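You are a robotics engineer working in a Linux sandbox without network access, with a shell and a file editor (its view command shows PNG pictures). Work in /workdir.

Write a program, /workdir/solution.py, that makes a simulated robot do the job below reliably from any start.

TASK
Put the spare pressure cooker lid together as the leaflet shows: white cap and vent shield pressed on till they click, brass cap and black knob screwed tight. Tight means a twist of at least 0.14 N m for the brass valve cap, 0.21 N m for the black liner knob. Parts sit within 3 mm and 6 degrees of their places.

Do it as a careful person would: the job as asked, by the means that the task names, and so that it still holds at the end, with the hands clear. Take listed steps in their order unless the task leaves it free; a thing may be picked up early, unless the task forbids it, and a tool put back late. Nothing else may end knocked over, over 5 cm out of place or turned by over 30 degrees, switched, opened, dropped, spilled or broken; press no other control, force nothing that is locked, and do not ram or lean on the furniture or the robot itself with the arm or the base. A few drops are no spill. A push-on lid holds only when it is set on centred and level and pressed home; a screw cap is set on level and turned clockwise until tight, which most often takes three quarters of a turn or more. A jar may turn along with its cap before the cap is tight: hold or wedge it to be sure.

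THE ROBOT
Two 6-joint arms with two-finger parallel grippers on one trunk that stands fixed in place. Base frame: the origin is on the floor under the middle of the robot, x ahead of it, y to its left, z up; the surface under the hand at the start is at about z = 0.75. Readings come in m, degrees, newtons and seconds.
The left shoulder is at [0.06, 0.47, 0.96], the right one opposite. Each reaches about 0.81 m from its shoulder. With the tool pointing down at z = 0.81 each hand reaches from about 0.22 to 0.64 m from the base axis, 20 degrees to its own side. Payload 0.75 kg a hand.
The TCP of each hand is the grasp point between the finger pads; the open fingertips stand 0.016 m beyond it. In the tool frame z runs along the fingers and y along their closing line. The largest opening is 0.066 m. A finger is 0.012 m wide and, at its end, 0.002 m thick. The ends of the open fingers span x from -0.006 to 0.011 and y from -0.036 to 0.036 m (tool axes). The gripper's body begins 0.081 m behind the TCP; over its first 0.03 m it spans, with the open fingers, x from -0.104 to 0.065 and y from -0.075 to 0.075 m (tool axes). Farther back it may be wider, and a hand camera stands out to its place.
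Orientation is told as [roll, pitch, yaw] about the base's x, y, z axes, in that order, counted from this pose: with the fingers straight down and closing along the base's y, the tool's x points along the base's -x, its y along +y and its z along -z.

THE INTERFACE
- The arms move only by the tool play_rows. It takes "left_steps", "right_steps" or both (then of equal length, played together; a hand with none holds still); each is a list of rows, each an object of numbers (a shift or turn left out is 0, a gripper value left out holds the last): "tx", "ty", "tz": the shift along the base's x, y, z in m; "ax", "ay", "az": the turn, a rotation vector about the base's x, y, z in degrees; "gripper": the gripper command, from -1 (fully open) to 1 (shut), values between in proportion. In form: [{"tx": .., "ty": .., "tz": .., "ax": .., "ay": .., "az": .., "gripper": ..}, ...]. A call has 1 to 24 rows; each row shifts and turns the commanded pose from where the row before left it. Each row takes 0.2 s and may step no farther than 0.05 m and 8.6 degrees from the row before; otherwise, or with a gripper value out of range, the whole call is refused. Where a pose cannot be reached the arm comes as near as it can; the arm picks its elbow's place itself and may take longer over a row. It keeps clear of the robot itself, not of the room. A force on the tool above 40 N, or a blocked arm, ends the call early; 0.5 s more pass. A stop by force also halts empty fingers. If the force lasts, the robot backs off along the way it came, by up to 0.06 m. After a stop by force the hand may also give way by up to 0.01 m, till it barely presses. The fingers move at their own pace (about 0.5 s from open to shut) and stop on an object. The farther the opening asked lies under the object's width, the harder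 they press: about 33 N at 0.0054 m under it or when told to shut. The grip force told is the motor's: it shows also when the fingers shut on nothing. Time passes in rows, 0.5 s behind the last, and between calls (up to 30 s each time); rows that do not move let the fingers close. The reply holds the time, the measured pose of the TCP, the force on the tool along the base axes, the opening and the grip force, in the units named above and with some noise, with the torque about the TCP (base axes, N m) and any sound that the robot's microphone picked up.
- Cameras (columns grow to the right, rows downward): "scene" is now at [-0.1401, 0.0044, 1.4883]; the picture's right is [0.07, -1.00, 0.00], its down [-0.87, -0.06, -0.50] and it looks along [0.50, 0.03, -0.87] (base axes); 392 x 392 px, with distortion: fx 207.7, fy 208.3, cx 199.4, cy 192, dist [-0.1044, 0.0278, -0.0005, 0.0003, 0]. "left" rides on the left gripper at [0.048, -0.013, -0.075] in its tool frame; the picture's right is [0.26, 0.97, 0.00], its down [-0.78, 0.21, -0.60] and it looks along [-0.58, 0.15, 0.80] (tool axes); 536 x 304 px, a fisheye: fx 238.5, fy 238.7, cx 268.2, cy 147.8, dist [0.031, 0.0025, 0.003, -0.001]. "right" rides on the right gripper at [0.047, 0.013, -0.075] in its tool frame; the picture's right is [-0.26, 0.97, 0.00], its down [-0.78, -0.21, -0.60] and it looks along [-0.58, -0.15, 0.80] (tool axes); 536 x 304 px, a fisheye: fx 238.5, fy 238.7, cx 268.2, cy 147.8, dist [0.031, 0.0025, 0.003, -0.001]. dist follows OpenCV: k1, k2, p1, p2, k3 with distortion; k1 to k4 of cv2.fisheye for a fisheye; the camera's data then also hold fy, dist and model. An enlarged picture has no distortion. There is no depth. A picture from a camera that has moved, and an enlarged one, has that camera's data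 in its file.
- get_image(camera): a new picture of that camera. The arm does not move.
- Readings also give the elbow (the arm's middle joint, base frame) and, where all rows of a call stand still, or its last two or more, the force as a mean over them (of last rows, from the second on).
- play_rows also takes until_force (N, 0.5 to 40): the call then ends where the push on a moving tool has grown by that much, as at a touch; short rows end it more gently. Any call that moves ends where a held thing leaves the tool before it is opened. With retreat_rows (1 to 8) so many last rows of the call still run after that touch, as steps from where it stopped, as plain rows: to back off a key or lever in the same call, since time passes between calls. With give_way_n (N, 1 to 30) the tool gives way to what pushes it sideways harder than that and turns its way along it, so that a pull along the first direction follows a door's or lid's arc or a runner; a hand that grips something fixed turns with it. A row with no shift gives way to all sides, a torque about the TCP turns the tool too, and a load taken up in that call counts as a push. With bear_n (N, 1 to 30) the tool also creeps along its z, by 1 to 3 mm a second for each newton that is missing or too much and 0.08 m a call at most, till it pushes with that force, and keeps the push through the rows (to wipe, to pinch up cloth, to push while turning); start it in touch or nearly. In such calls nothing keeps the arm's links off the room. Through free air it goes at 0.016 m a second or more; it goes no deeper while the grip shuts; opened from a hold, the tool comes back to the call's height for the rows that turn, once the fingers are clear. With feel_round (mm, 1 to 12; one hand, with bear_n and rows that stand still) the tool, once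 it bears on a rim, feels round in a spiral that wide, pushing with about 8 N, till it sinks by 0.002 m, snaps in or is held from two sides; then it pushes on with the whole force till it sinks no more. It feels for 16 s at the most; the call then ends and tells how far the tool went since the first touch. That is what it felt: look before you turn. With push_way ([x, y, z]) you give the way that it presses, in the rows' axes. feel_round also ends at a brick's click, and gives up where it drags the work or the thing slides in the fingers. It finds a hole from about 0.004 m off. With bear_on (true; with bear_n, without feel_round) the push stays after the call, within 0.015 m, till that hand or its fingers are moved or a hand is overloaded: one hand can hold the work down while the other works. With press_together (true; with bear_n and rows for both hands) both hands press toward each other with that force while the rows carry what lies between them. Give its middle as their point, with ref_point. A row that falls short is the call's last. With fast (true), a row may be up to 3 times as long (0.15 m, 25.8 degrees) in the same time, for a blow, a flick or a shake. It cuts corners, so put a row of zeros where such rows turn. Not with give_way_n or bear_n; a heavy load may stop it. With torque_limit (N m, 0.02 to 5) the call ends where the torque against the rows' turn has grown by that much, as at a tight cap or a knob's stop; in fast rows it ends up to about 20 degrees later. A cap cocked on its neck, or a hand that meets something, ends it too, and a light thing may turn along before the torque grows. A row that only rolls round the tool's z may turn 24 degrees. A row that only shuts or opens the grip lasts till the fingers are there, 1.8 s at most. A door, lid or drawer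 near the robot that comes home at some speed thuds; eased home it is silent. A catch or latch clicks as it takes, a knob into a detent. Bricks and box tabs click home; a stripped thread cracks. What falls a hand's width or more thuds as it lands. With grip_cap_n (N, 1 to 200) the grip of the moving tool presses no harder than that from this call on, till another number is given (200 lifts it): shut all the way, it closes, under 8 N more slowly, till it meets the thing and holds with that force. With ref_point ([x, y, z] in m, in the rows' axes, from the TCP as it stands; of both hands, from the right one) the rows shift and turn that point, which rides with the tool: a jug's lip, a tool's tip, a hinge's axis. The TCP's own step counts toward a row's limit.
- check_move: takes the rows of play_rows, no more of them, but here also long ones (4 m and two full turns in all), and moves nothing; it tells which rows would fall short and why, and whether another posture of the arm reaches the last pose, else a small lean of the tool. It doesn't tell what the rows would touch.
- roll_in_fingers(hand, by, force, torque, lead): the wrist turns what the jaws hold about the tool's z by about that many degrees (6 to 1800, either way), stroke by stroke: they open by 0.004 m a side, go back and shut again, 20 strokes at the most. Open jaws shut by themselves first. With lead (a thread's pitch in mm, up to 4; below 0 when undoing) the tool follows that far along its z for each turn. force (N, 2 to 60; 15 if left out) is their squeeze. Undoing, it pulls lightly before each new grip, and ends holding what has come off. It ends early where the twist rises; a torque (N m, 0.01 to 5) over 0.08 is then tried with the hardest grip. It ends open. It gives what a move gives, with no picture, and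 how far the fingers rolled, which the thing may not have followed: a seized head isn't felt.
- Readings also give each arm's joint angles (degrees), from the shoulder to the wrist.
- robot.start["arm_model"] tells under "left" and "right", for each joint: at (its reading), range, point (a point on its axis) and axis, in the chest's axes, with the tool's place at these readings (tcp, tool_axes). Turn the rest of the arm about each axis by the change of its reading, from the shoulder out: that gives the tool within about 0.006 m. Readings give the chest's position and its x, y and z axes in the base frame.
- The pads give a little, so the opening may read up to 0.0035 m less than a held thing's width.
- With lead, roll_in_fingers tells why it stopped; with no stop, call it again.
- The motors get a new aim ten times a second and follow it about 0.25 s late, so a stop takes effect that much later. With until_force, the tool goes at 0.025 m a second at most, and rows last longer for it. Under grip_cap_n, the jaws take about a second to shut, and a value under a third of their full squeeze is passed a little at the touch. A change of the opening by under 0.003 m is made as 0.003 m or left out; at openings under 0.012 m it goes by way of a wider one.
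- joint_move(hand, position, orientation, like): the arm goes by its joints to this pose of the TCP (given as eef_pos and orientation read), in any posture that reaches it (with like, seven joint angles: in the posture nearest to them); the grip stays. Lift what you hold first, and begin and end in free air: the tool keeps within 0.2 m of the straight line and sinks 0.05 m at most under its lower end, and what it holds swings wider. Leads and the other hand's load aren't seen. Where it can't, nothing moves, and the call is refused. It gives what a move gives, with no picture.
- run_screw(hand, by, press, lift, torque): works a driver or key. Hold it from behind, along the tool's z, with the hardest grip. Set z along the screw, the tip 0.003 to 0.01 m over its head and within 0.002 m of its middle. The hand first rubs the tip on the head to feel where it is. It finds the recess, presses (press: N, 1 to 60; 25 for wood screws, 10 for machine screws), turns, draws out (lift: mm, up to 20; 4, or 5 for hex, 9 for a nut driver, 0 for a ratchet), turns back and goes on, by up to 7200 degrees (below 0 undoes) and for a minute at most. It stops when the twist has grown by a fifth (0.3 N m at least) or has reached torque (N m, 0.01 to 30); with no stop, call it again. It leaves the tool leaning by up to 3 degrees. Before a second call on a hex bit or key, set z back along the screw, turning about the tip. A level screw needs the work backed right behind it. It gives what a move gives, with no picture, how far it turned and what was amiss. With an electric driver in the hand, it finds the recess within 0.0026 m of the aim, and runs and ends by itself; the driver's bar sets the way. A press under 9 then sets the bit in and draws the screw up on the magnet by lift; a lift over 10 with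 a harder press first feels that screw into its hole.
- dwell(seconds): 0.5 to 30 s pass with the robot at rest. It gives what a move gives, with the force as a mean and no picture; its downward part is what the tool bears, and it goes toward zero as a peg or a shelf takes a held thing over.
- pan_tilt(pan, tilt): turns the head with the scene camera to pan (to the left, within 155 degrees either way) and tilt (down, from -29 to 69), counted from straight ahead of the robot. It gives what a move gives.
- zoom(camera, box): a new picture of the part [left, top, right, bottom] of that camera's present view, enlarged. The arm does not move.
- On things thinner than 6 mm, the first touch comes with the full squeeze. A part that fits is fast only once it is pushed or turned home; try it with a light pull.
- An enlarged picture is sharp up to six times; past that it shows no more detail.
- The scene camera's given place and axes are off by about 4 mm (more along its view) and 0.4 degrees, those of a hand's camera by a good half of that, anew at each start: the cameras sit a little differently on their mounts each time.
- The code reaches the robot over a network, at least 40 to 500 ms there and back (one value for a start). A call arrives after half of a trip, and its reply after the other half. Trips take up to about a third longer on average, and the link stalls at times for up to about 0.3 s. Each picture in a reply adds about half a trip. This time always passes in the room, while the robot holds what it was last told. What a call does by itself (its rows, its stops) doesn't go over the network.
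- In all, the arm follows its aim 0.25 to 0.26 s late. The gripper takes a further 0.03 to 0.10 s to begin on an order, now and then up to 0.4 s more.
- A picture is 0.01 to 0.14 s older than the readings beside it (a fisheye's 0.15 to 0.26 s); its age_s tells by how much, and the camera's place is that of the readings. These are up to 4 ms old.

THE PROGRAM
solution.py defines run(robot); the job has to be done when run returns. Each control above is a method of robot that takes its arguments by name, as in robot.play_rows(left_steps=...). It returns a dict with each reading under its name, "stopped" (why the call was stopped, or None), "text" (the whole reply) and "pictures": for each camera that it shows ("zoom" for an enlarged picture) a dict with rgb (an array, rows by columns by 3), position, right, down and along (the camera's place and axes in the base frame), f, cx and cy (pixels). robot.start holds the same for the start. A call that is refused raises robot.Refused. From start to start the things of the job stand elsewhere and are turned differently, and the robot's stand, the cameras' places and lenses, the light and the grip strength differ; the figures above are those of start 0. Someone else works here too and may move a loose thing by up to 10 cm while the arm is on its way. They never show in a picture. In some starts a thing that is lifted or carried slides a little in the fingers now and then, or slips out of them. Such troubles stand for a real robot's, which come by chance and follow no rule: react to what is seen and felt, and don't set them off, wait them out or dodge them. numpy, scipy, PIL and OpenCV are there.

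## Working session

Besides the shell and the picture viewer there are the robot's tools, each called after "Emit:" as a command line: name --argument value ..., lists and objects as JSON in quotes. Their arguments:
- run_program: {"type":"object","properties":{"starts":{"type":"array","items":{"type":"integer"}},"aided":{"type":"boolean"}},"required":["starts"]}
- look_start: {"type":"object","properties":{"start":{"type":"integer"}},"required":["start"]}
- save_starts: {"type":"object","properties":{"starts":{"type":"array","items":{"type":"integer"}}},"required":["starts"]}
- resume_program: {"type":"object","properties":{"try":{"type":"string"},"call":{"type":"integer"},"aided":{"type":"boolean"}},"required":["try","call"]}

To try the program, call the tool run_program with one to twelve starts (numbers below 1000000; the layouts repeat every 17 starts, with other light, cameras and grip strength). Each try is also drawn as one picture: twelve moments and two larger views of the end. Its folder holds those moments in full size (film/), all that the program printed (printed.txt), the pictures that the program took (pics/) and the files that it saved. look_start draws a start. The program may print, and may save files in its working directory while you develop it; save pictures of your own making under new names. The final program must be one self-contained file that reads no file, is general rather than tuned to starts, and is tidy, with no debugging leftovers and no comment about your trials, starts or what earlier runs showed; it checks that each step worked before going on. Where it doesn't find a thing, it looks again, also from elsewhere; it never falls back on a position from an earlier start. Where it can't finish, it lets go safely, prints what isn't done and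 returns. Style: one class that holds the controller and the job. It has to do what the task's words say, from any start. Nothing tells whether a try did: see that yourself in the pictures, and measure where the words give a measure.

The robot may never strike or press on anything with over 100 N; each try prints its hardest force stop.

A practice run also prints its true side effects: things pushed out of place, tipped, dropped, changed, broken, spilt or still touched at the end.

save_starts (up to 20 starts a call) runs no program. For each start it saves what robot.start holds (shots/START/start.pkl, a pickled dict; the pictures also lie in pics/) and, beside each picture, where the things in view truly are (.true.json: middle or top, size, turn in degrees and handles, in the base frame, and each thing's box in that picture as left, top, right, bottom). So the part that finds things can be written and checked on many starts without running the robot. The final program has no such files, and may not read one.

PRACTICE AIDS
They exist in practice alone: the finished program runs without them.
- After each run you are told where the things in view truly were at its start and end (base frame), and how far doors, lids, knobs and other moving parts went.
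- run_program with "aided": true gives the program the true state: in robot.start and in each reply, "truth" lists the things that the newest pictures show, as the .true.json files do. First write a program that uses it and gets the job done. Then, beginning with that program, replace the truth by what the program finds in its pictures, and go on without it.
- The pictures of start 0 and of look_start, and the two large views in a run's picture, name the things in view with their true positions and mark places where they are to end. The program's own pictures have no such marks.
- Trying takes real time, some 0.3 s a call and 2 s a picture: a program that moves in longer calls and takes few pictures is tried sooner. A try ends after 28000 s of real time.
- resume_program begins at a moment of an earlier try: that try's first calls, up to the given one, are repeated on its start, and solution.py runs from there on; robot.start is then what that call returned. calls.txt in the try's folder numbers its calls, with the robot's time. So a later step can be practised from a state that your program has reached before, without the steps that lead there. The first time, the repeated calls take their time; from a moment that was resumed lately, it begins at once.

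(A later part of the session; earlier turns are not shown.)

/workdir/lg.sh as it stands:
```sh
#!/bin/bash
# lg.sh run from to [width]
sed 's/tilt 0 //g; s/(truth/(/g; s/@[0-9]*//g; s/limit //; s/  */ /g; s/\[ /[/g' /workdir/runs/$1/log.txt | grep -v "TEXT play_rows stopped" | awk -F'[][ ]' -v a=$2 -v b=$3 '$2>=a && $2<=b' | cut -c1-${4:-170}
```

Emit:
run_program --starts '[1003,1005,1006,138,139,140,143,145,146,148,150,151]' --aided true

```text
start 1003: the program ran to its end; ended at 1559 s after 818 calls; force stops 0; side effects: none; picture: runs/043_start1003/film.png
truly, at the start (base frame, m): red float middle [0.37, 0.121, 0.762], turned -53.0 degrees; safety valve plunger middle [0.347, -0.219, 0.763], turned -154.0 degrees; blue sealing ring middle [0.603, 0.408, 0.772], turned 79.0 degrees; aluminum liner plate middle [0.648, -0.308, 0.771], turned -8.0 degrees; white float cap middle [0.395, 0.038, 0.769], turned 148.0 degrees; brass valve cap middle [0.456, -0.164, 0.776], turned 66.0 degrees; vent shield middle [0.347, -0.237, 0.762], turned 35.0 degrees; black liner knob middle [0.366, -0.382, 0.76], turned -46.0 degrees; spare cooker lid middle [0.538, 0.03, 0.797], turned -90.0 degrees; green prep board middle [0.563, 0.03, 0.762], turned -90.0 degrees
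truly, at the end (base frame, m): red float middle [0.55, -0.006, 0.811], turned -71.0 degrees; safety valve plunger middle [0.471, 0.044, 0.811], turned 128.0 degrees; blue sealing ring middle [0.522, 0.042, 0.808], turned 7.0 degrees; aluminum liner plate middle [0.523, 0.042, 0.815], turned -91.0 degrees; white float cap middle [0.55, -0.006, 0.823], turned 162.0 degrees; brass valve cap middle [0.47, 0.044, 0.816], turned 16.0 degrees; vent shield middle [0.556, 0.084, 0.811], turned 8.0 degrees; black liner knob middle [0.522, 0.042, 0.834], turned 59.0 degrees; tray divider middle [0.373, 0.791, 0.788], turned -90.0 degrees; tray divider middle [0.338, 0.791, 0.788], turned -90.0 degrees
The lid is put together.

start 1005: the program ran to its end; ended at 1865 s after 979 calls; force stops 0; side effects: none; picture: runs/043_start1005/film.png
truly, at the start (base frame, m): red float middle [0.341, 0.161, 0.762], turned 95.0 degrees; safety valve plunger middle [0.423, -0.325, 0.775], turned 126.0 degrees; blue sealing ring middle [0.661, 0.367, 0.772], turned 90.0 degrees; aluminum liner plate middle [0.585, -0.216, 0.771], turned -82.0 degrees; white float cap middle [0.356, 0.26, 0.757], turned -56.0 degrees; brass valve cap middle [0.36, -0.128, 0.763], turned 89.0 degrees; vent shield middle [0.379, -0.364, 0.762], turned 127.0 degrees; black liner knob middle [0.444, -0.44, 0.76], turned 176.0 degrees; spare cooker lid middle [0.538, 0.03, 0.797], turned -90.0 degrees; green prep board middle [0.563, 0.03, 0.762], turned -90.0 degrees
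truly, at the end (base frame, m): red float middle [0.537, -0.012, 0.811], turned 38.0 degrees; safety valve plunger middle [0.465, 0.048, 0.811], turned 62.0 degrees; blue sealing ring middle [0.516, 0.04, 0.808], turned 36.0 degrees; aluminum liner plate middle [0.516, 0.039, 0.815], turned -100.0 degrees; white float cap middle [0.537, -0.012, 0.823], turned 83.0 degrees; brass valve cap middle [0.465, 0.048, 0.816], turned 98.0 degrees; vent shield middle [0.556, 0.076, 0.811], turned 157.0 degrees; black liner knob middle [0.516, 0.038, 0.834], turned -66.0 degrees; tray divider middle [0.373, 0.791, 0.788], turned -90.0 degrees; tray divider middle [0.338, 0.791, 0.788], turned -90.0 degrees
vent shield: the vent shield is no longer where it was
The lid is put together.

start 1006: the program ran to its end; ended at 1514 s after 811 calls; force stops 0; side effects: none; picture: runs/043_start1006/film.png
truly, at the start (base frame, m): red float middle [0.385, -0.194, 0.762], turned -102.0 degrees; safety valve plunger middle [0.389, -0.453, 0.755], turned -10.0 degrees; blue sealing ring middle [0.559, 0.216, 0.772], turned -4.0 degrees; aluminum liner plate middle [0.637, -0.375, 0.771], turned 123.0 degrees; white float cap middle [0.368, -0.035, 0.757], turned 120.0 degrees; brass valve cap middle [0.338, -0.221, 0.764], turned 54.0 degrees; vent shield middle [0.482, -0.277, 0.774], turned -9.0 degrees; black liner knob middle [0.353, -0.132, 0.76], turned -109.0 degrees; spare cooker lid middle [0.538, -0.02, 0.797], turned -90.0 degrees; green prep board middle [0.563, -0.02, 0.762], turned -90.0 degrees
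truly, at the end (base frame, m): red float middle [0.553, -0.075, 0.811], turned -15.0 degrees; blue sealing ring middle [0.522, -0.03, 0.808], turned 22.0 degrees; aluminum liner plate middle [0.522, -0.03, 0.815], turned -88.0 degrees; white float cap middle [0.553, -0.075, 0.823], turned 163.0 degrees; brass valve cap middle [0.469, -0.031, 0.816], turned -29.0 degrees; vent shield middle [0.553, 0.015, 0.811], turned 76.0 degrees; black liner knob middle [0.521, -0.03, 0.834], turned -59.0 degrees; tray divider middle [0.373, 0.741, 0.788], turned -90.0 degrees; tray divider middle [0.338, 0.741, 0.788], turned -90.0 degrees; linen tray middle [0.583, 0.741, 0.775], turned -90.0 degrees
sealing ring: the left arm was stopped: stopped in row 6 (left hand): the held thing left the tool; the commanded pose is now the measured one
sealing ring: the left arm was stopped: stopped in row 5 (left hand): the held thing left the tool; the commanded pose is now the measured one
The lid is put together.

start 138: the program ran to its end; ended at 1847 s after 867 calls; force stops 0; side effects: none; picture: runs/043_start138/film.png
truly, at the start (base frame, m): red float middle [0.341, 0.161, 0.762], turned 95.0 degrees; safety valve plunger middle [0.423, -0.325, 0.775], turned 126.0 degrees; blue sealing ring middle [0.661, 0.367, 0.772], turned 90.0 degrees; aluminum liner plate middle [0.585, -0.216, 0.771], turned -82.0 degrees; white float cap middle [0.356, 0.26, 0.757], turned -56.0 degrees; brass valve cap middle [0.36, -0.128, 0.763], turned 89.0 degrees; vent shield middle [0.379, -0.364, 0.762], turned 127.0 degrees; black liner knob middle [0.444, -0.44, 0.76], turned 176.0 degrees; spare cooker lid middle [0.538, 0.03, 0.797], turned -90.0 degrees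; green prep board middle [0.563, 0.03, 0.762], turned -90.0 degrees
truly, at the end (base frame, m): red float middle [0.544, -0.01, 0.811], turned 161.0 degrees; safety valve plunger middle [0.468, 0.045, 0.811], turned 73.0 degrees; blue sealing ring middle [0.519, 0.04, 0.808], turned 40.0 degrees; aluminum liner plate middle [0.52, 0.04, 0.815], turned -96.0 degrees; white float cap middle [0.544, -0.01, 0.823], turned 126.0 degrees; brass valve cap middle [0.468, 0.045, 0.816], turned 109.0 degrees; vent shield middle [0.556, 0.079, 0.811], turned -140.0 degrees; black liner knob middle [0.519, 0.039, 0.834], turned -32.0 degrees; tray divider middle [0.373, 0.791, 0.788], turned -90.0 degrees; tray divider middle [0.338, 0.791, 0.788], turned -90.0 degrees
The lid is put together.

start 139: the program ran to its end; ended at 1463 s after 809 calls; force stops 0; side effects: none; picture: runs/043_start139/film.png
truly, at the start (base frame, m): red float middle [0.385, -0.194, 0.762], turned -102.0 degrees; safety valve plunger middle [0.389, -0.453, 0.755], turned -10.0 degrees; blue sealing ring middle [0.559, 0.216, 0.772], turned -4.0 degrees; aluminum liner plate middle [0.637, -0.375, 0.771], turned 123.0 degrees; white float cap middle [0.368, -0.035, 0.757], turned 120.0 degrees; brass valve cap middle [0.338, -0.221, 0.764], turned 54.0 degrees; vent shield middle [0.482, -0.277, 0.774], turned -9.0 degrees; black liner knob middle [0.353, -0.132, 0.76], turned -109.0 degrees; spare cooker lid middle [0.538, -0.02, 0.797], turned -90.0 degrees; green prep board middle [0.563, -0.02, 0.762], turned -90.0 degrees
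truly, at the end (base frame, m): red float middle [0.553, -0.061, 0.811], turned -16.0 degrees; blue sealing ring middle [0.518, -0.02, 0.808], turned -48.0 degrees; aluminum liner plate middle [0.518, -0.02, 0.815], turned -82.0 degrees; white float cap middle [0.553, -0.061, 0.823], turned 168.0 degrees; brass valve cap middle [0.466, -0.026, 0.816], turned 155.0 degrees; vent shield middle [0.544, 0.028, 0.811], turned -36.0 degrees; black liner knob middle [0.517, -0.02, 0.834], turned -60.0 degrees; tray divider middle [0.373, 0.741, 0.788], turned -90.0 degrees; tray divider middle [0.338, 0.741, 0.788], turned -90.0 degrees; linen tray middle [0.583, 0.741, 0.775], turned -90.0 degrees
The lid is put together.

start 140: the program ran to its end; ended at 1652 s after 816 calls; force stops 0; side effects: none; picture: runs/043_start140/film.png
truly, at the start (base frame, m): red float middle [0.411, 0.046, 0.762], turned 73.0 degrees; safety valve plunger middle [0.413, -0.203, 0.763], turned 166.0 degrees; blue sealing ring middle [0.573, 0.381, 0.772], turned -168.0 degrees; aluminum liner plate middle [0.634, -0.225, 0.771], turned -103.0 degrees; white float cap middle [0.412, 0.142, 0.757], turned 62.0 degrees; brass valve cap middle [0.452, -0.33, 0.776], turned 103.0 degrees; vent shield middle [0.449, -0.239, 0.774], turned -102.0 degrees; black liner knob middle [0.412, -0.092, 0.76], turned -157.0 degrees; spare cooker lid middle [0.588, 0.08, 0.797], turned -90.0 degrees; green prep board middle [0.613, 0.08, 0.762], turned -90.0 degrees
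truly, at the end (base frame, m): red float middle [0.589, 0.046, 0.811], turned 36.0 degrees; safety valve plunger middle [0.512, 0.099, 0.811], turned -129.0 degrees; blue sealing ring middle [0.563, 0.095, 0.808], turned 134.0 degrees; aluminum liner plate middle [0.564, 0.095, 0.815], turned -95.0 degrees; white float cap middle [0.589, 0.046, 0.823], turned -14.0 degrees; brass valve cap middle [0.512, 0.099, 0.816], turned 53.0 degrees; vent shield middle [0.6, 0.135, 0.811], turned -33.0 degrees; black liner knob middle [0.563, 0.094, 0.834], turned -157.0 degrees; tray divider middle [0.388, 0.841, 0.788], turned -90.0 degrees; tray divider middle [0.423, 0.841, 0.788], turned -90.0 degrees
sealing ring: the sealing ring is no longer where it was
The lid is put together.

start 143: the program ran to its end; ended at 350 s after 165 calls; force stops 0; side effects: none; picture: runs/043_start143/film.png
truly, at the start (base frame, m): red float middle [0.479, 0.032, 0.774], turned -16.0 degrees; safety valve plunger middle [0.515, -0.011, 0.775], turned 35.0 degrees; blue sealing ring middle [0.611, 0.181, 0.772], turned 12.0 degrees; aluminum liner plate middle [0.628, -0.392, 0.771], turned -90.0 degrees; white float cap middle [0.345, -0.117, 0.76], turned -115.0 degrees; brass valve cap middle [0.4, -0.506, 0.776], turned 86.0 degrees; vent shield middle [0.353, -0.229, 0.762], turned -165.0 degrees; black liner knob middle [0.406, -0.366, 0.772], turned 168.0 degrees; spare cooker lid middle [0.538, -0.17, 0.797], turned -90.0 degrees; green prep board middle [0.563, -0.17, 0.762], turned -90.0 degrees
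truly, at the end (base frame, m): red float middle [0.435, -0.002, 0.774], turned -85.0 degrees; safety valve plunger middle [0.515, -0.011, 0.775], turned 36.0 degrees; blue sealing ring middle [0.611, 0.181, 0.772], turned 12.0 degrees; aluminum liner plate middle [0.628, -0.392, 0.771], turned -89.0 degrees; white float cap middle [0.345, -0.117, 0.76], turned -115.0 degrees; brass valve cap middle [0.4, -0.506, 0.776], turned 86.0 degrees; vent shield middle [0.353, -0.229, 0.762], turned -165.0 degrees; black liner knob middle [0.406, -0.366, 0.772], turned 168.0 degrees; tray divider middle [0.373, 0.591, 0.788], turned -90.0 degrees; tray divider middle [0.338, 0.591, 0.788], turned -90.0 degrees; linen tray middle [0.583, 0.591, 0.775], turned -90.0 degrees
red float: the red float is no longer where it was
red float: no hand can bring the red float to its place
red float: no hand can bring the red float to its place
red float: no hand can bring the red float to its place
red float: no hand can bring the red float to its place
red float: no hand can bring the red float to its place
red float: no hand can bring the red float to its place
red float: no hand can bring the red float to its place
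the red float could not be fitted
Not fitted: red float, white cap, plunger, brass cap, vent shield, sealing ring, liner plate, black knob

start 145: the program ran to its end; ended at 1698 s after 885 calls; force stops 0; side effects: none; picture: runs/043_start145/film.png
truly, at the start (base frame, m): red float middle [0.355, 0.22, 0.762], turned -163.0 degrees; safety valve plunger middle [0.368, -0.183, 0.755], turned 87.0 degrees; blue sealing ring middle [0.558, 0.363, 0.772], turned -117.0 degrees; aluminum liner plate middle [0.608, -0.304, 0.771], turned 101.0 degrees; white float cap middle [0.401, 0.08, 0.769], turned 110.0 degrees; brass valve cap middle [0.356, 0.025, 0.764], turned 92.0 degrees; vent shield middle [0.357, -0.264, 0.762], turned -61.0 degrees; black liner knob middle [0.457, -0.167, 0.772], turned 141.0 degrees; spare cooker lid middle [0.538, 0.03, 0.797], turned -90.0 degrees; green prep board middle [0.563, 0.03, 0.762], turned -90.0 degrees
truly, at the end (base frame, m): red float middle [0.528, -0.015, 0.811], turned 103.0 degrees; safety valve plunger middle [0.463, 0.053, 0.811], turned -122.0 degrees; blue sealing ring middle [0.513, 0.039, 0.808], turned -89.0 degrees; aluminum liner plate middle [0.513, 0.038, 0.815], turned -106.0 degrees; white float cap middle [0.528, -0.015, 0.823], turned 34.0 degrees; brass valve cap middle [0.463, 0.052, 0.816], turned -127.0 degrees; vent shield middle [0.556, 0.071, 0.811], turned 35.0 degrees; black liner knob middle [0.513, 0.038, 0.834], turned 66.0 degrees; tray divider middle [0.373, 0.791, 0.788], turned -90.0 degrees; tray divider middle [0.338, 0.791, 0.788], turned -90.0 degrees
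The lid is put together.

start 146: the program ran to its end; ended at 1528 s after 839 calls; force stops 0; side effects: none; picture: runs/043_start146/film.png
truly, at the start (base frame, m): red float middle [0.373, -0.02, 0.756], turned 93.0 degrees; safety valve plunger middle [0.381, 0.039, 0.763], turned 77.0 degrees; blue sealing ring middle [0.569, 0.405, 0.772], turned -81.0 degrees; aluminum liner plate middle [0.642, -0.252, 0.771], turned -1.0 degrees; white float cap middle [0.415, 0.183, 0.769], turned 122.0 degrees; brass valve cap middle [0.36, 0.096, 0.763], turned -84.0 degrees; vent shield middle [0.342, -0.106, 0.762], turned 168.0 degrees; black liner knob middle [0.349, -0.295, 0.76], turned 152.0 degrees; spare cooker lid middle [0.538, 0.03, 0.797], turned -90.0 degrees; green prep board middle [0.563, 0.03, 0.762], turned -90.0 degrees
truly, at the end (base frame, m): red float middle [0.553, -0.003, 0.811], turned -101.0 degrees; safety valve plunger middle [0.472, 0.044, 0.811], turned 36.0 degrees; blue sealing ring middle [0.524, 0.044, 0.808], turned 165.0 degrees; aluminum liner plate middle [0.524, 0.044, 0.815], turned -91.0 degrees; white float cap middle [0.553, -0.003, 0.823], turned 46.0 degrees; brass valve cap middle [0.472, 0.045, 0.816], turned 119.0 degrees; vent shield middle [0.557, 0.086, 0.811], turned -164.0 degrees; black liner knob middle [0.524, 0.043, 0.834], turned -127.0 degrees; tray divider middle [0.373, 0.791, 0.788], turned -90.0 degrees; tray divider middle [0.338, 0.791, 0.788], turned -90.0 degrees
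The lid is put together.

start 148: the program ran to its end; ended at 1438 s after 790 calls; force stops 0; side effects: none; picture: runs/043_start148/film.png
truly, at the start (base frame, m): red float middle [0.438, 0.228, 0.774], turned -118.0 degrees; safety valve plunger middle [0.36, -0.093, 0.763], turned 53.0 degrees; blue sealing ring middle [0.581, 0.304, 0.772], turned -100.0 degrees; aluminum liner plate middle [0.569, -0.25, 0.771], turned -74.0 degrees; white float cap middle [0.36, 0.043, 0.757], turned -81.0 degrees; brass valve cap middle [0.35, -0.024, 0.764], turned 167.0 degrees; vent shield middle [0.352, -0.184, 0.762], turned 116.0 degrees; black liner knob middle [0.383, -0.367, 0.768], turned -44.0 degrees; spare cooker lid middle [0.538, -0.02, 0.797], turned -90.0 degrees; green prep board middle [0.563, -0.02, 0.762], turned -90.0 degrees
truly, at the end (base frame, m): red float middle [0.55, -0.088, 0.811], turned 142.0 degrees; safety valve plunger middle [0.471, -0.036, 0.811], turned -27.0 degrees; blue sealing ring middle [0.522, -0.04, 0.808], turned -111.0 degrees; aluminum liner plate middle [0.522, -0.04, 0.815], turned -93.0 degrees; white float cap middle [0.55, -0.088, 0.823], turned -65.0 degrees; brass valve cap middle [0.471, -0.037, 0.816], turned 152.0 degrees; vent shield middle [0.558, 0.002, 0.811], turned 177.0 degrees; black liner knob middle [0.523, -0.04, 0.834], turned 152.0 degrees; tray divider middle [0.373, 0.74, 0.788], turned -90.0 degrees; tray divider middle [0.338, 0.74, 0.788], turned -90.0 degrees; linen tray middle [0.583, 0.741, 0.775], turned -90.0 degrees
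The lid is put together.

start 150: the program ran to its end; ended at 1679 s after 784 calls; force stops 0; side effects: none; picture: runs/043_start150/film.png
truly, at the start (base frame, m): red float middle [0.498, 0.072, 0.774], turned -84.0 degrees; safety valve plunger middle [0.369, -0.183, 0.763], turned 125.0 degrees; blue sealing ring middle [0.542, 0.258, 0.772], turned -107.0 degrees; aluminum liner plate middle [0.538, -0.342, 0.771], turned 171.0 degrees; white float cap middle [0.359, -0.14, 0.757], turned 75.0 degrees; brass valve cap middle [0.455, -0.528, 0.763], turned 9.0 degrees; vent shield middle [0.341, -0.236, 0.762], turned 59.0 degrees; black liner knob middle [0.36, -0.401, 0.76], turned -87.0 degrees; spare cooker lid middle [0.538, -0.07, 0.797], turned -90.0 degrees; green prep board middle [0.563, -0.07, 0.762], turned -90.0 degrees
truly, at the end (base frame, m): red float middle [0.55, -0.139, 0.811], turned 119.0 degrees; safety valve plunger middle [0.472, -0.087, 0.811], turned -152.0 degrees; blue sealing ring middle [0.523, -0.091, 0.808], turned -178.0 degrees; aluminum liner plate middle [0.523, -0.091, 0.815], turned -94.0 degrees; white float cap middle [0.55, -0.139, 0.823], turned -124.0 degrees; brass valve cap middle [0.472, -0.087, 0.816], turned 163.0 degrees; vent shield middle [0.559, -0.05, 0.811], turned -59.0 degrees; black liner knob middle [0.524, -0.091, 0.834], turned 163.0 degrees; tray divider middle [0.373, 0.691, 0.788], turned -90.0 degrees; tray divider middle [0.338, 0.691, 0.788], turned -90.0 degrees; linen tray middle [0.583, 0.691, 0.775], turned -90.0 degrees
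The lid is put together.

start 151: the program ran to its end; ended at 1831 s after 877 calls; force stops 0; side effects: none; picture: runs/043_start151/film.png
truly, at the start (base frame, m): red float middle [0.374, -0.076, 0.762], turned 112.0 degrees; safety valve plunger middle [0.352, 0.006, 0.763], turned -178.0 degrees; blue sealing ring middle [0.608, 0.349, 0.772], turned -175.0 degrees; aluminum liner plate middle [0.576, -0.344, 0.771], turned 36.0 degrees; white float cap middle [0.453, 0.289, 0.769], turned 69.0 degrees; brass valve cap middle [0.36, -0.264, 0.763], turned -84.0 degrees; vent shield middle [0.427, -0.191, 0.774], turned -31.0 degrees; black liner knob middle [0.354, -0.187, 0.76], turned 62.0 degrees; spare cooker lid middle [0.538, 0.03, 0.797], turned -90.0 degrees; green prep board middle [0.563, 0.03, 0.762], turned -90.0 degrees
truly, at the end (base frame, m): red float middle [0.542, -0.008, 0.811], turned 159.0 degrees; safety valve plunger middle [0.466, 0.047, 0.811], turned 144.0 degrees; blue sealing ring middle [0.517, 0.042, 0.808], turned -167.0 degrees; aluminum liner plate middle [0.518, 0.042, 0.815], turned -96.0 degrees; white float cap middle [0.542, -0.008, 0.823], turned -29.0 degrees; brass valve cap middle [0.465, 0.047, 0.816], turned 88.0 degrees; vent shield middle [0.554, 0.081, 0.811], turned 42.0 degrees; black liner knob middle [0.517, 0.041, 0.834], turned 127.0 degrees; tray divider middle [0.373, 0.791, 0.788], turned -90.0 degrees; tray divider middle [0.338, 0.791, 0.788], turned -90.0 degrees
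The lid is put together.
```

```bash
cd /workdir; ls; ./lg.sh 043_start143 80 165 | cut -c1-220 | tail -120
```

```text
__pycache__
build.sh
dev
exp
final_v1.py
lg.sh
log.txt
mont.py
pics
runs
shots
solution.py
src
src_bak1
src_bak2
src_bak3
src_bak4
src_bak5
src_bak6
src_v1
start0
tmp
[80 190s] board [567.1 -164.8 762. ] lean 0.0 az -117 yaw 0.0
[80 190s] inspect red float True [481.2 35. 773.2] lean 0.4 ( [479. 32. 774.] yaw -16.0 )
[80 190s] SURVEYED real 208
[82 192s] board [567.1 -164.8 762. ] lean 0.0 az -117 yaw 0.0
[82 192s] inspect red float True [481.1 35.1 772.7] lean 0.2 ( [479. 32. 774.] yaw -16.0 )
[82 192s] PLAN red float right last pitch 35 q pick [55. 54. 62. -26. 34. 42.] put [17. 41. 80. 42. 47. -84.] [569.4 -213.1 799.3] lean 0.0 az -62 yaw 45.0
[83 194s] fingers 28.4 -> 28.1 F 0.2
[86 198s] loose 0.02 [0.38 -4.12 -0.34 0.03 0.03 0. ]
[86 198s] PRINT red float: the red float is no longer where it was
[86 198s] RECOVER
[91 205s] inspect red float False ( [435. -2. 774.] tilt 180 yaw -85.0 )
[102 213s] leads [('red float', [])]
[111 213s] leads [('red float', [])]
[111 213s] SWEEP red float
[114 229s] leads [('red float', [(0.53, array([436., 1., 774.]))])]
[118 237s] board [566.1 -164.8 762. ] lean 0.0 az -117 yaw 0.0
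[118 237s] inspect red float True [436.3 -1.3 774.5] lean 178.2 ( [435. -2. 774.] tilt 180 yaw -85.0 )
[118 237s] SWEPT True
[118 237s] PLAN none red float
[118 237s] PRINT red float: no hand can bring the red float to its place
[118 237s] RECOVER
[125 254s] board [566.1 -164.8 762. ] lean 0.0 az -117 yaw 0.0
[125 254s] inspect red float True [436.2 -1.1 774.7] lean 178.2 ( [435. -2. 774.] tilt 180 yaw -85.0 )
[125 254s] PLAN none red float
[125 254s] PRINT red float: no hand can bring the red float to its place
[125 254s] RECOVER
[132 271s] board [566.1 -164.8 762. ] lean 0.0 az -117 yaw 0.0
[132 271s] inspect red float True [436.2 -0.9 774.6] lean 178.2 ( [435. -2. 774.] tilt 180 yaw -85.0 )
[132 271s] PLAN none red float
[132 271s] PRINT red float: no hand can bring the red float to its place
[132 271s] RECOVER
[139 287s] board [565.1 -164.8 762. ] lean 0.0 az -117 yaw 0.0
[139 287s] inspect red float True [436. -1.1 774.5] lean 178.0 ( [435. -2. 774.] tilt 180 yaw -85.0 )
[139 287s] PLAN none red float
[139 287s] PRINT red float: no hand can bring the red float to its place
[139 287s] RECOVER
[146 304s] board [565.1 -164.8 762. ] lean 0.0 az -117 yaw 0.0
[146 304s] inspect red float True [436.1 -1.9 774.9] lean 179.0 ( [435. -2. 774.] tilt 180 yaw -85.0 )
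[146 304s] PLAN none red float
[146 304s] PRINT red float: no hand can bring the red float to its place
[146 304s] RECOVER
[153 320s] board [566.1 -164.8 762. ] lean 0.0 az -117 yaw 0.0
[153 320s] inspect red float True [436.7 -0.5 774.8] lean 178.7 ( [435. -2. 774.] tilt 180 yaw -85.0 )
[153 320s] PLAN none red float
[153 320s] PRINT red float: no hand can bring the red float to its place
[153 320s] RECOVER
[160 337s] board [566.1 -164.8 762. ] lean 0.0 az -117 yaw 0.0
[160 337s] inspect red float True [436.3 -1.2 774.1] lean 178.3 ( [435. -2. 774.] tilt 180 yaw -85.0 )
[160 337s] PLAN none red float
[160 337s] PRINT red float: no hand can bring the red float to its place
[160 337s] PRINT the red float could not be fitted
[160 337s] RECOVER
[165 350s] PRINT Not fitted: red float, white cap, plunger, brass cap, vent shield, sealing ring, liner plate, black knob
```

```bash
cd /workdir; cat src/f_handle.py
```

```text
    # Taking and putting

    def stages(self, part):
        """Free poses on the table or the board at which a part can be put down and gripped anew."""
        ways = [turn(2, yaw) for yaw in SPINS[::4]] if part.keyed else [np.eye(3)]
        ways += attitudes((90,), 12) if lean(part.T) > 60 * DEG and not part.large else []
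        rows, apart = ((290, 320, 470, 510), 45) if part.large else ((270, 330), 90)
        places = [(x, y) for x in rows for y in range(-360, 361, apart)]
        poses = []
        for at in np.array(places + [part.T[:2, 3]] * part.large, float):
            level = self.level_at(np.r_[at, 0])
            round_it = [at + (part.radius + (3 if part.large else 20)) * share * np.array([np.cos(a), np.sin(a)])
                        for a in SPINS for share in np.linspace(0, 1, 12)]
            heights = self.maps[9][cells(np.array(round_it))]
            free = heights.max() < level + 1 and all(norm(at - bad[:2]) > 40 for bad in self.bad_stages)
            if free and level < LID_FLOOR and (heights > level - 1).mean() > 0.8:
                poses += [laid(part, R, at, level) for R in ways]
        return poses

    def taking_costs(self, part, T):
        """The cost of each grasp of a part at a pose, raised for those like one that has failed there."""
        costs, tools = grasp_costs(self.maps, part, T), T @ grasps(part)[1]
        for hand, failed in part.failed_grasps:
            alike = (tools[..., :3, :3] * failed[:3, :3]).sum((-1, -2)) > 2.7
            costs[HANDS.index(hand)] += 1.5 * (alike & (norm(tools[..., :3, 3] - failed[:3, 3], axis=-1) < 70))
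        return costs

    def plan(self, part, aside=False):
        """The first move on the cheapest way to the part's place, if need be over stages; None if there is no way."""
        self.map_heights(without=part)
        pitch, holds = grasps(part)
        poses = [squared_up(part, part.T), self.seat(part)]
        costs = [self.taking_costs(part, poses[0]), grasp_costs(self.maps, part, poses[1])]
        blind = 0.7 if part.large else np.inf   # pitched the other way, the camera does not see the seat
        costs[1] += np.where(pitch > -1 * DEG, ((pitch - 25 * DEG) / (30 * DEG)) ** 2, blind)[:, None]

        def brief(cost):
            return cost if part.keyed else cost.min(-1, keepdims=True)

        if aside or not (brief(costs[0]) + brief(costs[1])).min() < 1.5:
            stages = self.stages(part)
            poses += stages
            for T in stages:
                visits = sum(norm(T[:2, 3] - used[:2]) < 40 for used in part.used_stages)
                costs.append(self.taking_costs(part, T) + 0.4 * visits)
        table = np.array([brief(cost).ravel() for cost in costs])
        onward = np.array([1.5 + (row + table).min(1) for row in table])
        to_go = np.where(np.arange(len(poses)) == 1, 0, np.inf)
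        for _ in range(3):
            to_go[2:] = (onward[2:] + to_go).min(1, initial=np.inf)
        to_go[1] = np.inf if aside else 0
        goal = int(np.argmin(onward[0] + to_go))
        if not np.isfinite(onward[0, goal] + to_go[goal]):
            return None
        side, kind, spin = np.unravel_index(np.argmin(table[0] + table[goal]), brief(costs[0]).shape)
        spins = (spin, spin) if part.keyed else (costs[0][side, kind].argmin(), costs[goal][side, kind].argmin())
        grasp = pose(inv(part.T[:3, :3]) @ poses[0][:3, :3]) @ holds[kind, spins[0]]
        return SimpleNamespace(hand=HANDS[side], grasp=grasp, last=goal == 1,
                               goal=poses[goal] @ holds[kind, spins[1]] @ inv(grasp))

    def in_the_way(self, part, gap):
        """The nearest other loose part, if it comes closer to a part than a gap."""
        outline_of = {other.name: apply(other.T, other.hull)[:, :2]
                      for other in self.loose_parts() if other.T is not None}
        own = outline_of.pop(part.name)
        gaps = {name: norm(points[:, None] - own, axis=2).min() for name, points in outline_of.items()}
        name = min(gaps, key=gaps.get, default=None)
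        return next((other for other in self.parts if other.name == name and gaps[name] < gap), None)

    def refit_loose(self, hand, part):
        """Look once more at a part that the hand is about to take."""
        view = self.hand_view(hand, apply(part.T, np.vstack([part.hull + d for d in ball(0, 12)])))
        if part.large:
            spread = [4, 4, 3, 0.7 * DEG, 0.7 * DEG, 3 * DEG]
            fit = align([view], part.shape, part.T, spread, part.middle, windows=(12, 8, 5, 3, 2))
        else:   # in the hand's shadow its colour tells little, so only its edges are rated
            spread, view = [4, 4, 3, 1.5 * DEG, 1.5 * DEG, 6 * DEG], shrunk(view, 5 / scale(view, part.T[:3, 3]))
            near = search(view, part, [part.T], 5, spread)[0].T
            fit = align([view], part.shape, near, spread, part.middle, part.T, (2,))
        self.dbg = [view], fit
        if fit.score < 0.35:
            raise RuntimeError(f'the {part.name} is no longer where it was')
        part.T = fit.T

    def refit_held(self):
        """See how the part sits in the fingers, where it may slide, swing or squash; false if it does not show."""
        held, part, known = self.held, self.held.part, inv(self.held.grasp)
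        view = self.hand_view(held.hand, apply(self.held_pose(), np.vstack([part.hull + d for d in ball(0, 5)])))
        view.T = inv(view.tool) @ view.T
        view, pivot = shrunk(view, 6 / scale(view, PAD)), apply(held.grasp, PAD)
        squash = (self.opening(held.hand) + 1.4) / part.width
        forms = [np.eye(4)] + [np.diag([1, squash, 1, 1])] * (squash < 0.9 and not part.large)

        def best_of(steps, spread):
            fits = []
            for form in forms:
                for x, z, swung in steps:
                    start = form @ moved(known, np.r_[x, 0, z, 0, swung * DEG, 0], pivot)
                    fits.append(align([view], part.shape, start, spread, pivot, form @ known, (8, 5, 3, 2, 2)))
                    fits[-1].T = inv(form) @ fits[-1].T
            return max(fits, key=lambda fit: fit.score)

        swung, spread = 5 if part.large else 8, [1.5, 0.4, 1.5, 1.5 * DEG, 4.5 * DEG, 1.5 * DEG]
        steps = [(0, 0, 0), (2, 0, 0), (-2, 0, 0), (0, 2, 0), (0, -2, 0), (0, 4, 0), (0, 0, swung), (0, 0, -swung)]
        fit = best_of(steps, spread)
        if fit.score < 0.45:
            steps = [(x, z, k * swung) for x in (-6, -3, 0, 3, 6) for z in (-3, 0, 3, 6) for k in (-3, -1.5, 0, 1.5, 3)]
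            fit = max(fit, best_of(steps, [6, 0.4, 6, 2 * DEG, 25 * DEG, 2 * DEG]), key=lambda fit: fit.score)
        if part.keyed:   # it may also have spun about its hub
            other = max((align([view], part.shape, T, spread, pivot, windows=(8, 5, 3, 2, 2))
                         for T in fit.T @ pose(turn(2, np.arange(-30, 31, 3) * DEG))), key=lambda fit: fit.score)
            fit = other if other.score > fit.score + 0.04 else fit
        self.dbg = [view], fit
        if fit.score > 0.25:
            held.grasp = inv(pose(Rotation.from_matrix(fit.T[:3, :3]).as_matrix(), fit.T[:3, 3]))
        return fit.score > 0.25

    def check_held(self):
        if not self.refit_held():
            raise RuntimeError(f'the {self.held.part.name} does not show between the fingers')

    def refit_lid(self, hand, bearing=None, pinned=False):
        """Look at the lid, past what the hand holds and a part that it bears but that is not yet fitted.

        If the hand has just let go of that part, the lid is pinned there and can only have turned about it.
        """
        shape, pivot = self.lid_shape(), bearing.place if pinned else np.zeros(3)
        spread = [3 if pinned else 8] * 2 + [4, 1 * DEG, 1 * DEG, 5 * DEG]
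        view = self.hand_view(hand, apply(self.lid, ball(0, 110) * (1, 1, 0.2)))
        if self.held:
            hide_skin(view, apply(view.tool @ inv(self.held.grasp), self.held.part.skin))
            if self.held.part.keyed:   # what shows through the holes is good for a small correction only
                spread = [0.8, 0.8, 0.3, 0.1 * DEG, 0.1 * DEG, 0.4 * DEG]
                fit = align([view], shape, self.lid, spread, windows=(6, 4, 2, 2))
                self.dbg = [view], fit, shape
                self.lid = fit.T
                return view
        if bearing:
            shape += [SimpleNamespace(**{**vars(b), 'profile': b.profile * (1, 1, pinned)})
                      for b in set_at(bearing.shape, apply(inv(self.lid), self.seat(bearing)[:3, 3]))]
        small = shrunk(view, 1.2 * norm(self.lid[:3, 3] - view.T[:3, 3]) / view.f)
        starts = [self.lid, align([small], shape, self.lid, spread, pivot, windows=(8, 5, 3)).T,
                  slid_level(small, shape, self.lid, pivot, 6 if pinned else 10)[1]]
        fits = [align([view], shape, T, spread, pivot, self.lid, (5, 3, 2, 2)) for T in starts]
        fit = max(fits, key=lambda fit: fit.score)
        if fit.score < 0.48:   # it slides and turns easily
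            starts = [slid_level(small, shape, T, pivot, 6 if pinned else 40)
                      for T in spun(self.lid, self.lid @ pose(p=pivot), np.arange(-40, 41, 4) * DEG)]
            starts = [align([small], shape, T, spread, pivot, windows=(8, 5, 3)).T
                      for _, T in sorted(starts, key=lambda start: -start[0])[:4]]
            fits = [fit] + [align([view], shape, T, spread, pivot, windows=(5, 3, 2, 2)) for T in starts]
            fit = max(fits, key=lambda fit: fit.score - 0.05 * min(abs(difference(fit.T, self.lid)[5]) / (10 * DEG), 1))
        self.dbg = [view], fit, shape
        self.lid_lost = fit.score < 0.35
        if self.lid_lost:
            raise RuntimeError('the lid is not where it was')
        self.lid = fit.T
        return view

    def grip(self, part, hand, grasp):
        """Shut the fingers on a part near a planned grasp; they draw it to their middle."""
        width = self.fingers(hand, 0)
        if not part.width - 8 < width < part.width + 2:
            self.fingers(hand, part.width + 2 * LEAST_GAP)
            raise RuntimeError(f'the fingers shut to {width:.1f} mm on the {part.name}')
        step, closing = difference(inv(part.T) @ self.true_pose(hand), grasp, PAD), grasp[:3, 1]
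        step = np.r_[step[:3] - closing * (step[:3] @ closing), closing * (step[3:] @ closing)]
        self.held = SimpleNamespace(hand=hand, part=part, planned=grasp, grasp=moved(grasp, step, PAD), seated=False)

    def reach_for(self, part, hand, grasp):
        """Bring the open fingers round a part, looking at it on the way, and grip it."""
        part.failed_grasps.append((hand, part.T @ grasp))
        self.map_heights(without=part)
        self.fingers(hand, widest_opening(self.maps, part, squared_up(part, part.T) @ grasp))
        self.map_heights()
        self.go(hand, backed_off(part.T @ grasp, 32))
        self.anchor(hand)
        self.map_heights(without=part)
        self.refit_loose(hand, part)
        self.line(hand, backed_off(part.T @ grasp, 12), 5)
        self.refit_loose(hand, part)
        if self.settle(hand, backed_off(part.T @ grasp, 10), within=1.5) > 4:
            raise RuntimeError(f'the hand is held up on its way to the {part.name}')
        self.line(hand, part.T @ grasp, 3)
        missed = self.settle(hand, part.T @ grasp, within=0.8)
        if missed > 2.5:
            raise RuntimeError(f'the fingers do not get round the {part.name}')
        if missed > 0.8:   # the tips may be pressing on something
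            self.anchor(hand)
        self.grip(part, hand, grasp)

    def take(self, part, hand, grasp):
        self.reach_for(part, hand, grasp)
        self.line(hand, shift(z=15) @ self.true_pose(hand), 4)
        self.check_held()
        part.failed_grasps.pop()

    def held_pose(self):
        return self.true_pose(self.held.hand) @ inv(self.held.grasp)

    def relax(self):
        """Stop pushing with the held part."""
        self.lower(self.held_pose(), 0)

    def open_fingers(self):
        """Let go of the held part where it is; returns the hand."""
        held, self.held = self.held, None
        tool = self.true_pose(held.hand)
        held.part.T = tool @ inv(held.grasp)
        self.fingers(held.hand, widest_opening(self.maps, held.part, tool))
        return held.hand

    def let_go(self):
        if self.held.seated and self.held.part.fixing:
            self.relax()
        hand = self.open_fingers()
        self.line(hand, backed_off(self.true_pose(hand), 28), 5)

    def placing_costs(self, poses):
        """The cost of bringing the held part to each of some poses; at a pinch it is let go a little higher."""
        held = self.held
        return np.min([holding_costs(self.maps, held.part, held.hand, shift(z=z) @ poses @ held.grasp) + z / 2
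                       for z in (0, 4)], 0)

    def carry(self, poses, height, penalties=0):
        """Carry the held part to a height over the handiest of some poses, choosing anew if it slid on the way."""
        held = self.held
        for _ in range(4):
            grasp, costs = held.grasp, self.placing_costs(poses) + penalties
            if not np.isfinite(costs.min()):
                break
            goal = poses[np.argmin(costs)]
            self.go(held.hand, shift(z=height) @ goal @ grasp)
            self.anchor(held.hand)
            self.refit_held()
            slid = difference(inv(held.grasp), inv(grasp), apply(grasp, PAD))
            if norm(slid[:3]) < 3.5 and norm(slid[3:]) < (3 if held.part.large else 5) * DEG:
                return goal
        raise RuntimeError(f'the {held.part.name} sits badly in the fingers')

    def lower(self, T, height, push=0.0):
        """One step of the held part toward a height over a pose; returns the height that it has reached."""
        held = self.held
        error = self.nudge(held.hand, shift(z=height) @ T @ held.grasp, inv(held.grasp)[:3, 3], -push * UP, learn=False)
        return height - error[2]

    def put_down(self, poses, penalties=0):
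        """Set the held part down at one of some poses on the table or the board."""
        held, T = self.held, self.carry(poses, 16, penalties)
        self.line(held.hand, shift(z=3) @ T @ held.grasp, 3)
        self.settle(held.hand, shift(z=3) @ T @ held.grasp, apply(inv(held.grasp), held.part.middle), 1.2)
        for height in (0, -2, -4):
            reached = self.lower(T, height)
            if reached > height + 1.8 and height:
                break
        if reached > 8:
            self.bad_stages.append(T[:3, 3])
            raise RuntimeError(f'the {held.part.name} does not come down on the place for it')
        held.part.used_stages.append(T[:3, 3])
        self.let_go()

    def set_aside(self):
        """Put the held part down on a free place: squarely if the hand can, or else as it is held."""
        part = self.held.part
        part.T = self.held_pose()
        self.map_heights(without=part)
        poses = np.array(self.stages(part))
        if not np.isfinite(self.placing_costs(poses).min()):
            places = np.unique(apply(poses, part.middle).round(), axis=0)
            poses = np.array([laid(part, R @ part.T[:3, :3], at, self.level_at(at))
                              for at in places for R in turn(2, SPINS[::4])])
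        self.put_down(poses)

    def fetch(self, part):
        """Get a part into a hand that can fit it, moving what is in its way and gripping it anew as needed."""
        for _ in range(7):
            self.locate(part)
            move, moving = self.plan(part), part
            other = self.in_the_way(part, 5 if move else 50)
            if other and (not move or part.radius < other.radius < 50):
                self.locate(other)
                aside = self.plan(other, aside=True)
                move, moving = (aside, other) if aside else (move, part)
            if not move:
                break
            if move.last and moving.keyed:   # once in the hand, it hides most of the lid
                self.go(move.hand, shift(z=part.clear + 6) @ move.goal @ move.grasp)
                self.anchor(move.hand)
                self.refit_lid(move.hand)
            self.take(moving, move.hand, move.grasp)
            if move.last:
                return
            self.put_down(*near_poses(move.goal))
        raise RuntimeError(f'no hand can bring the {part.name} to its place')
```

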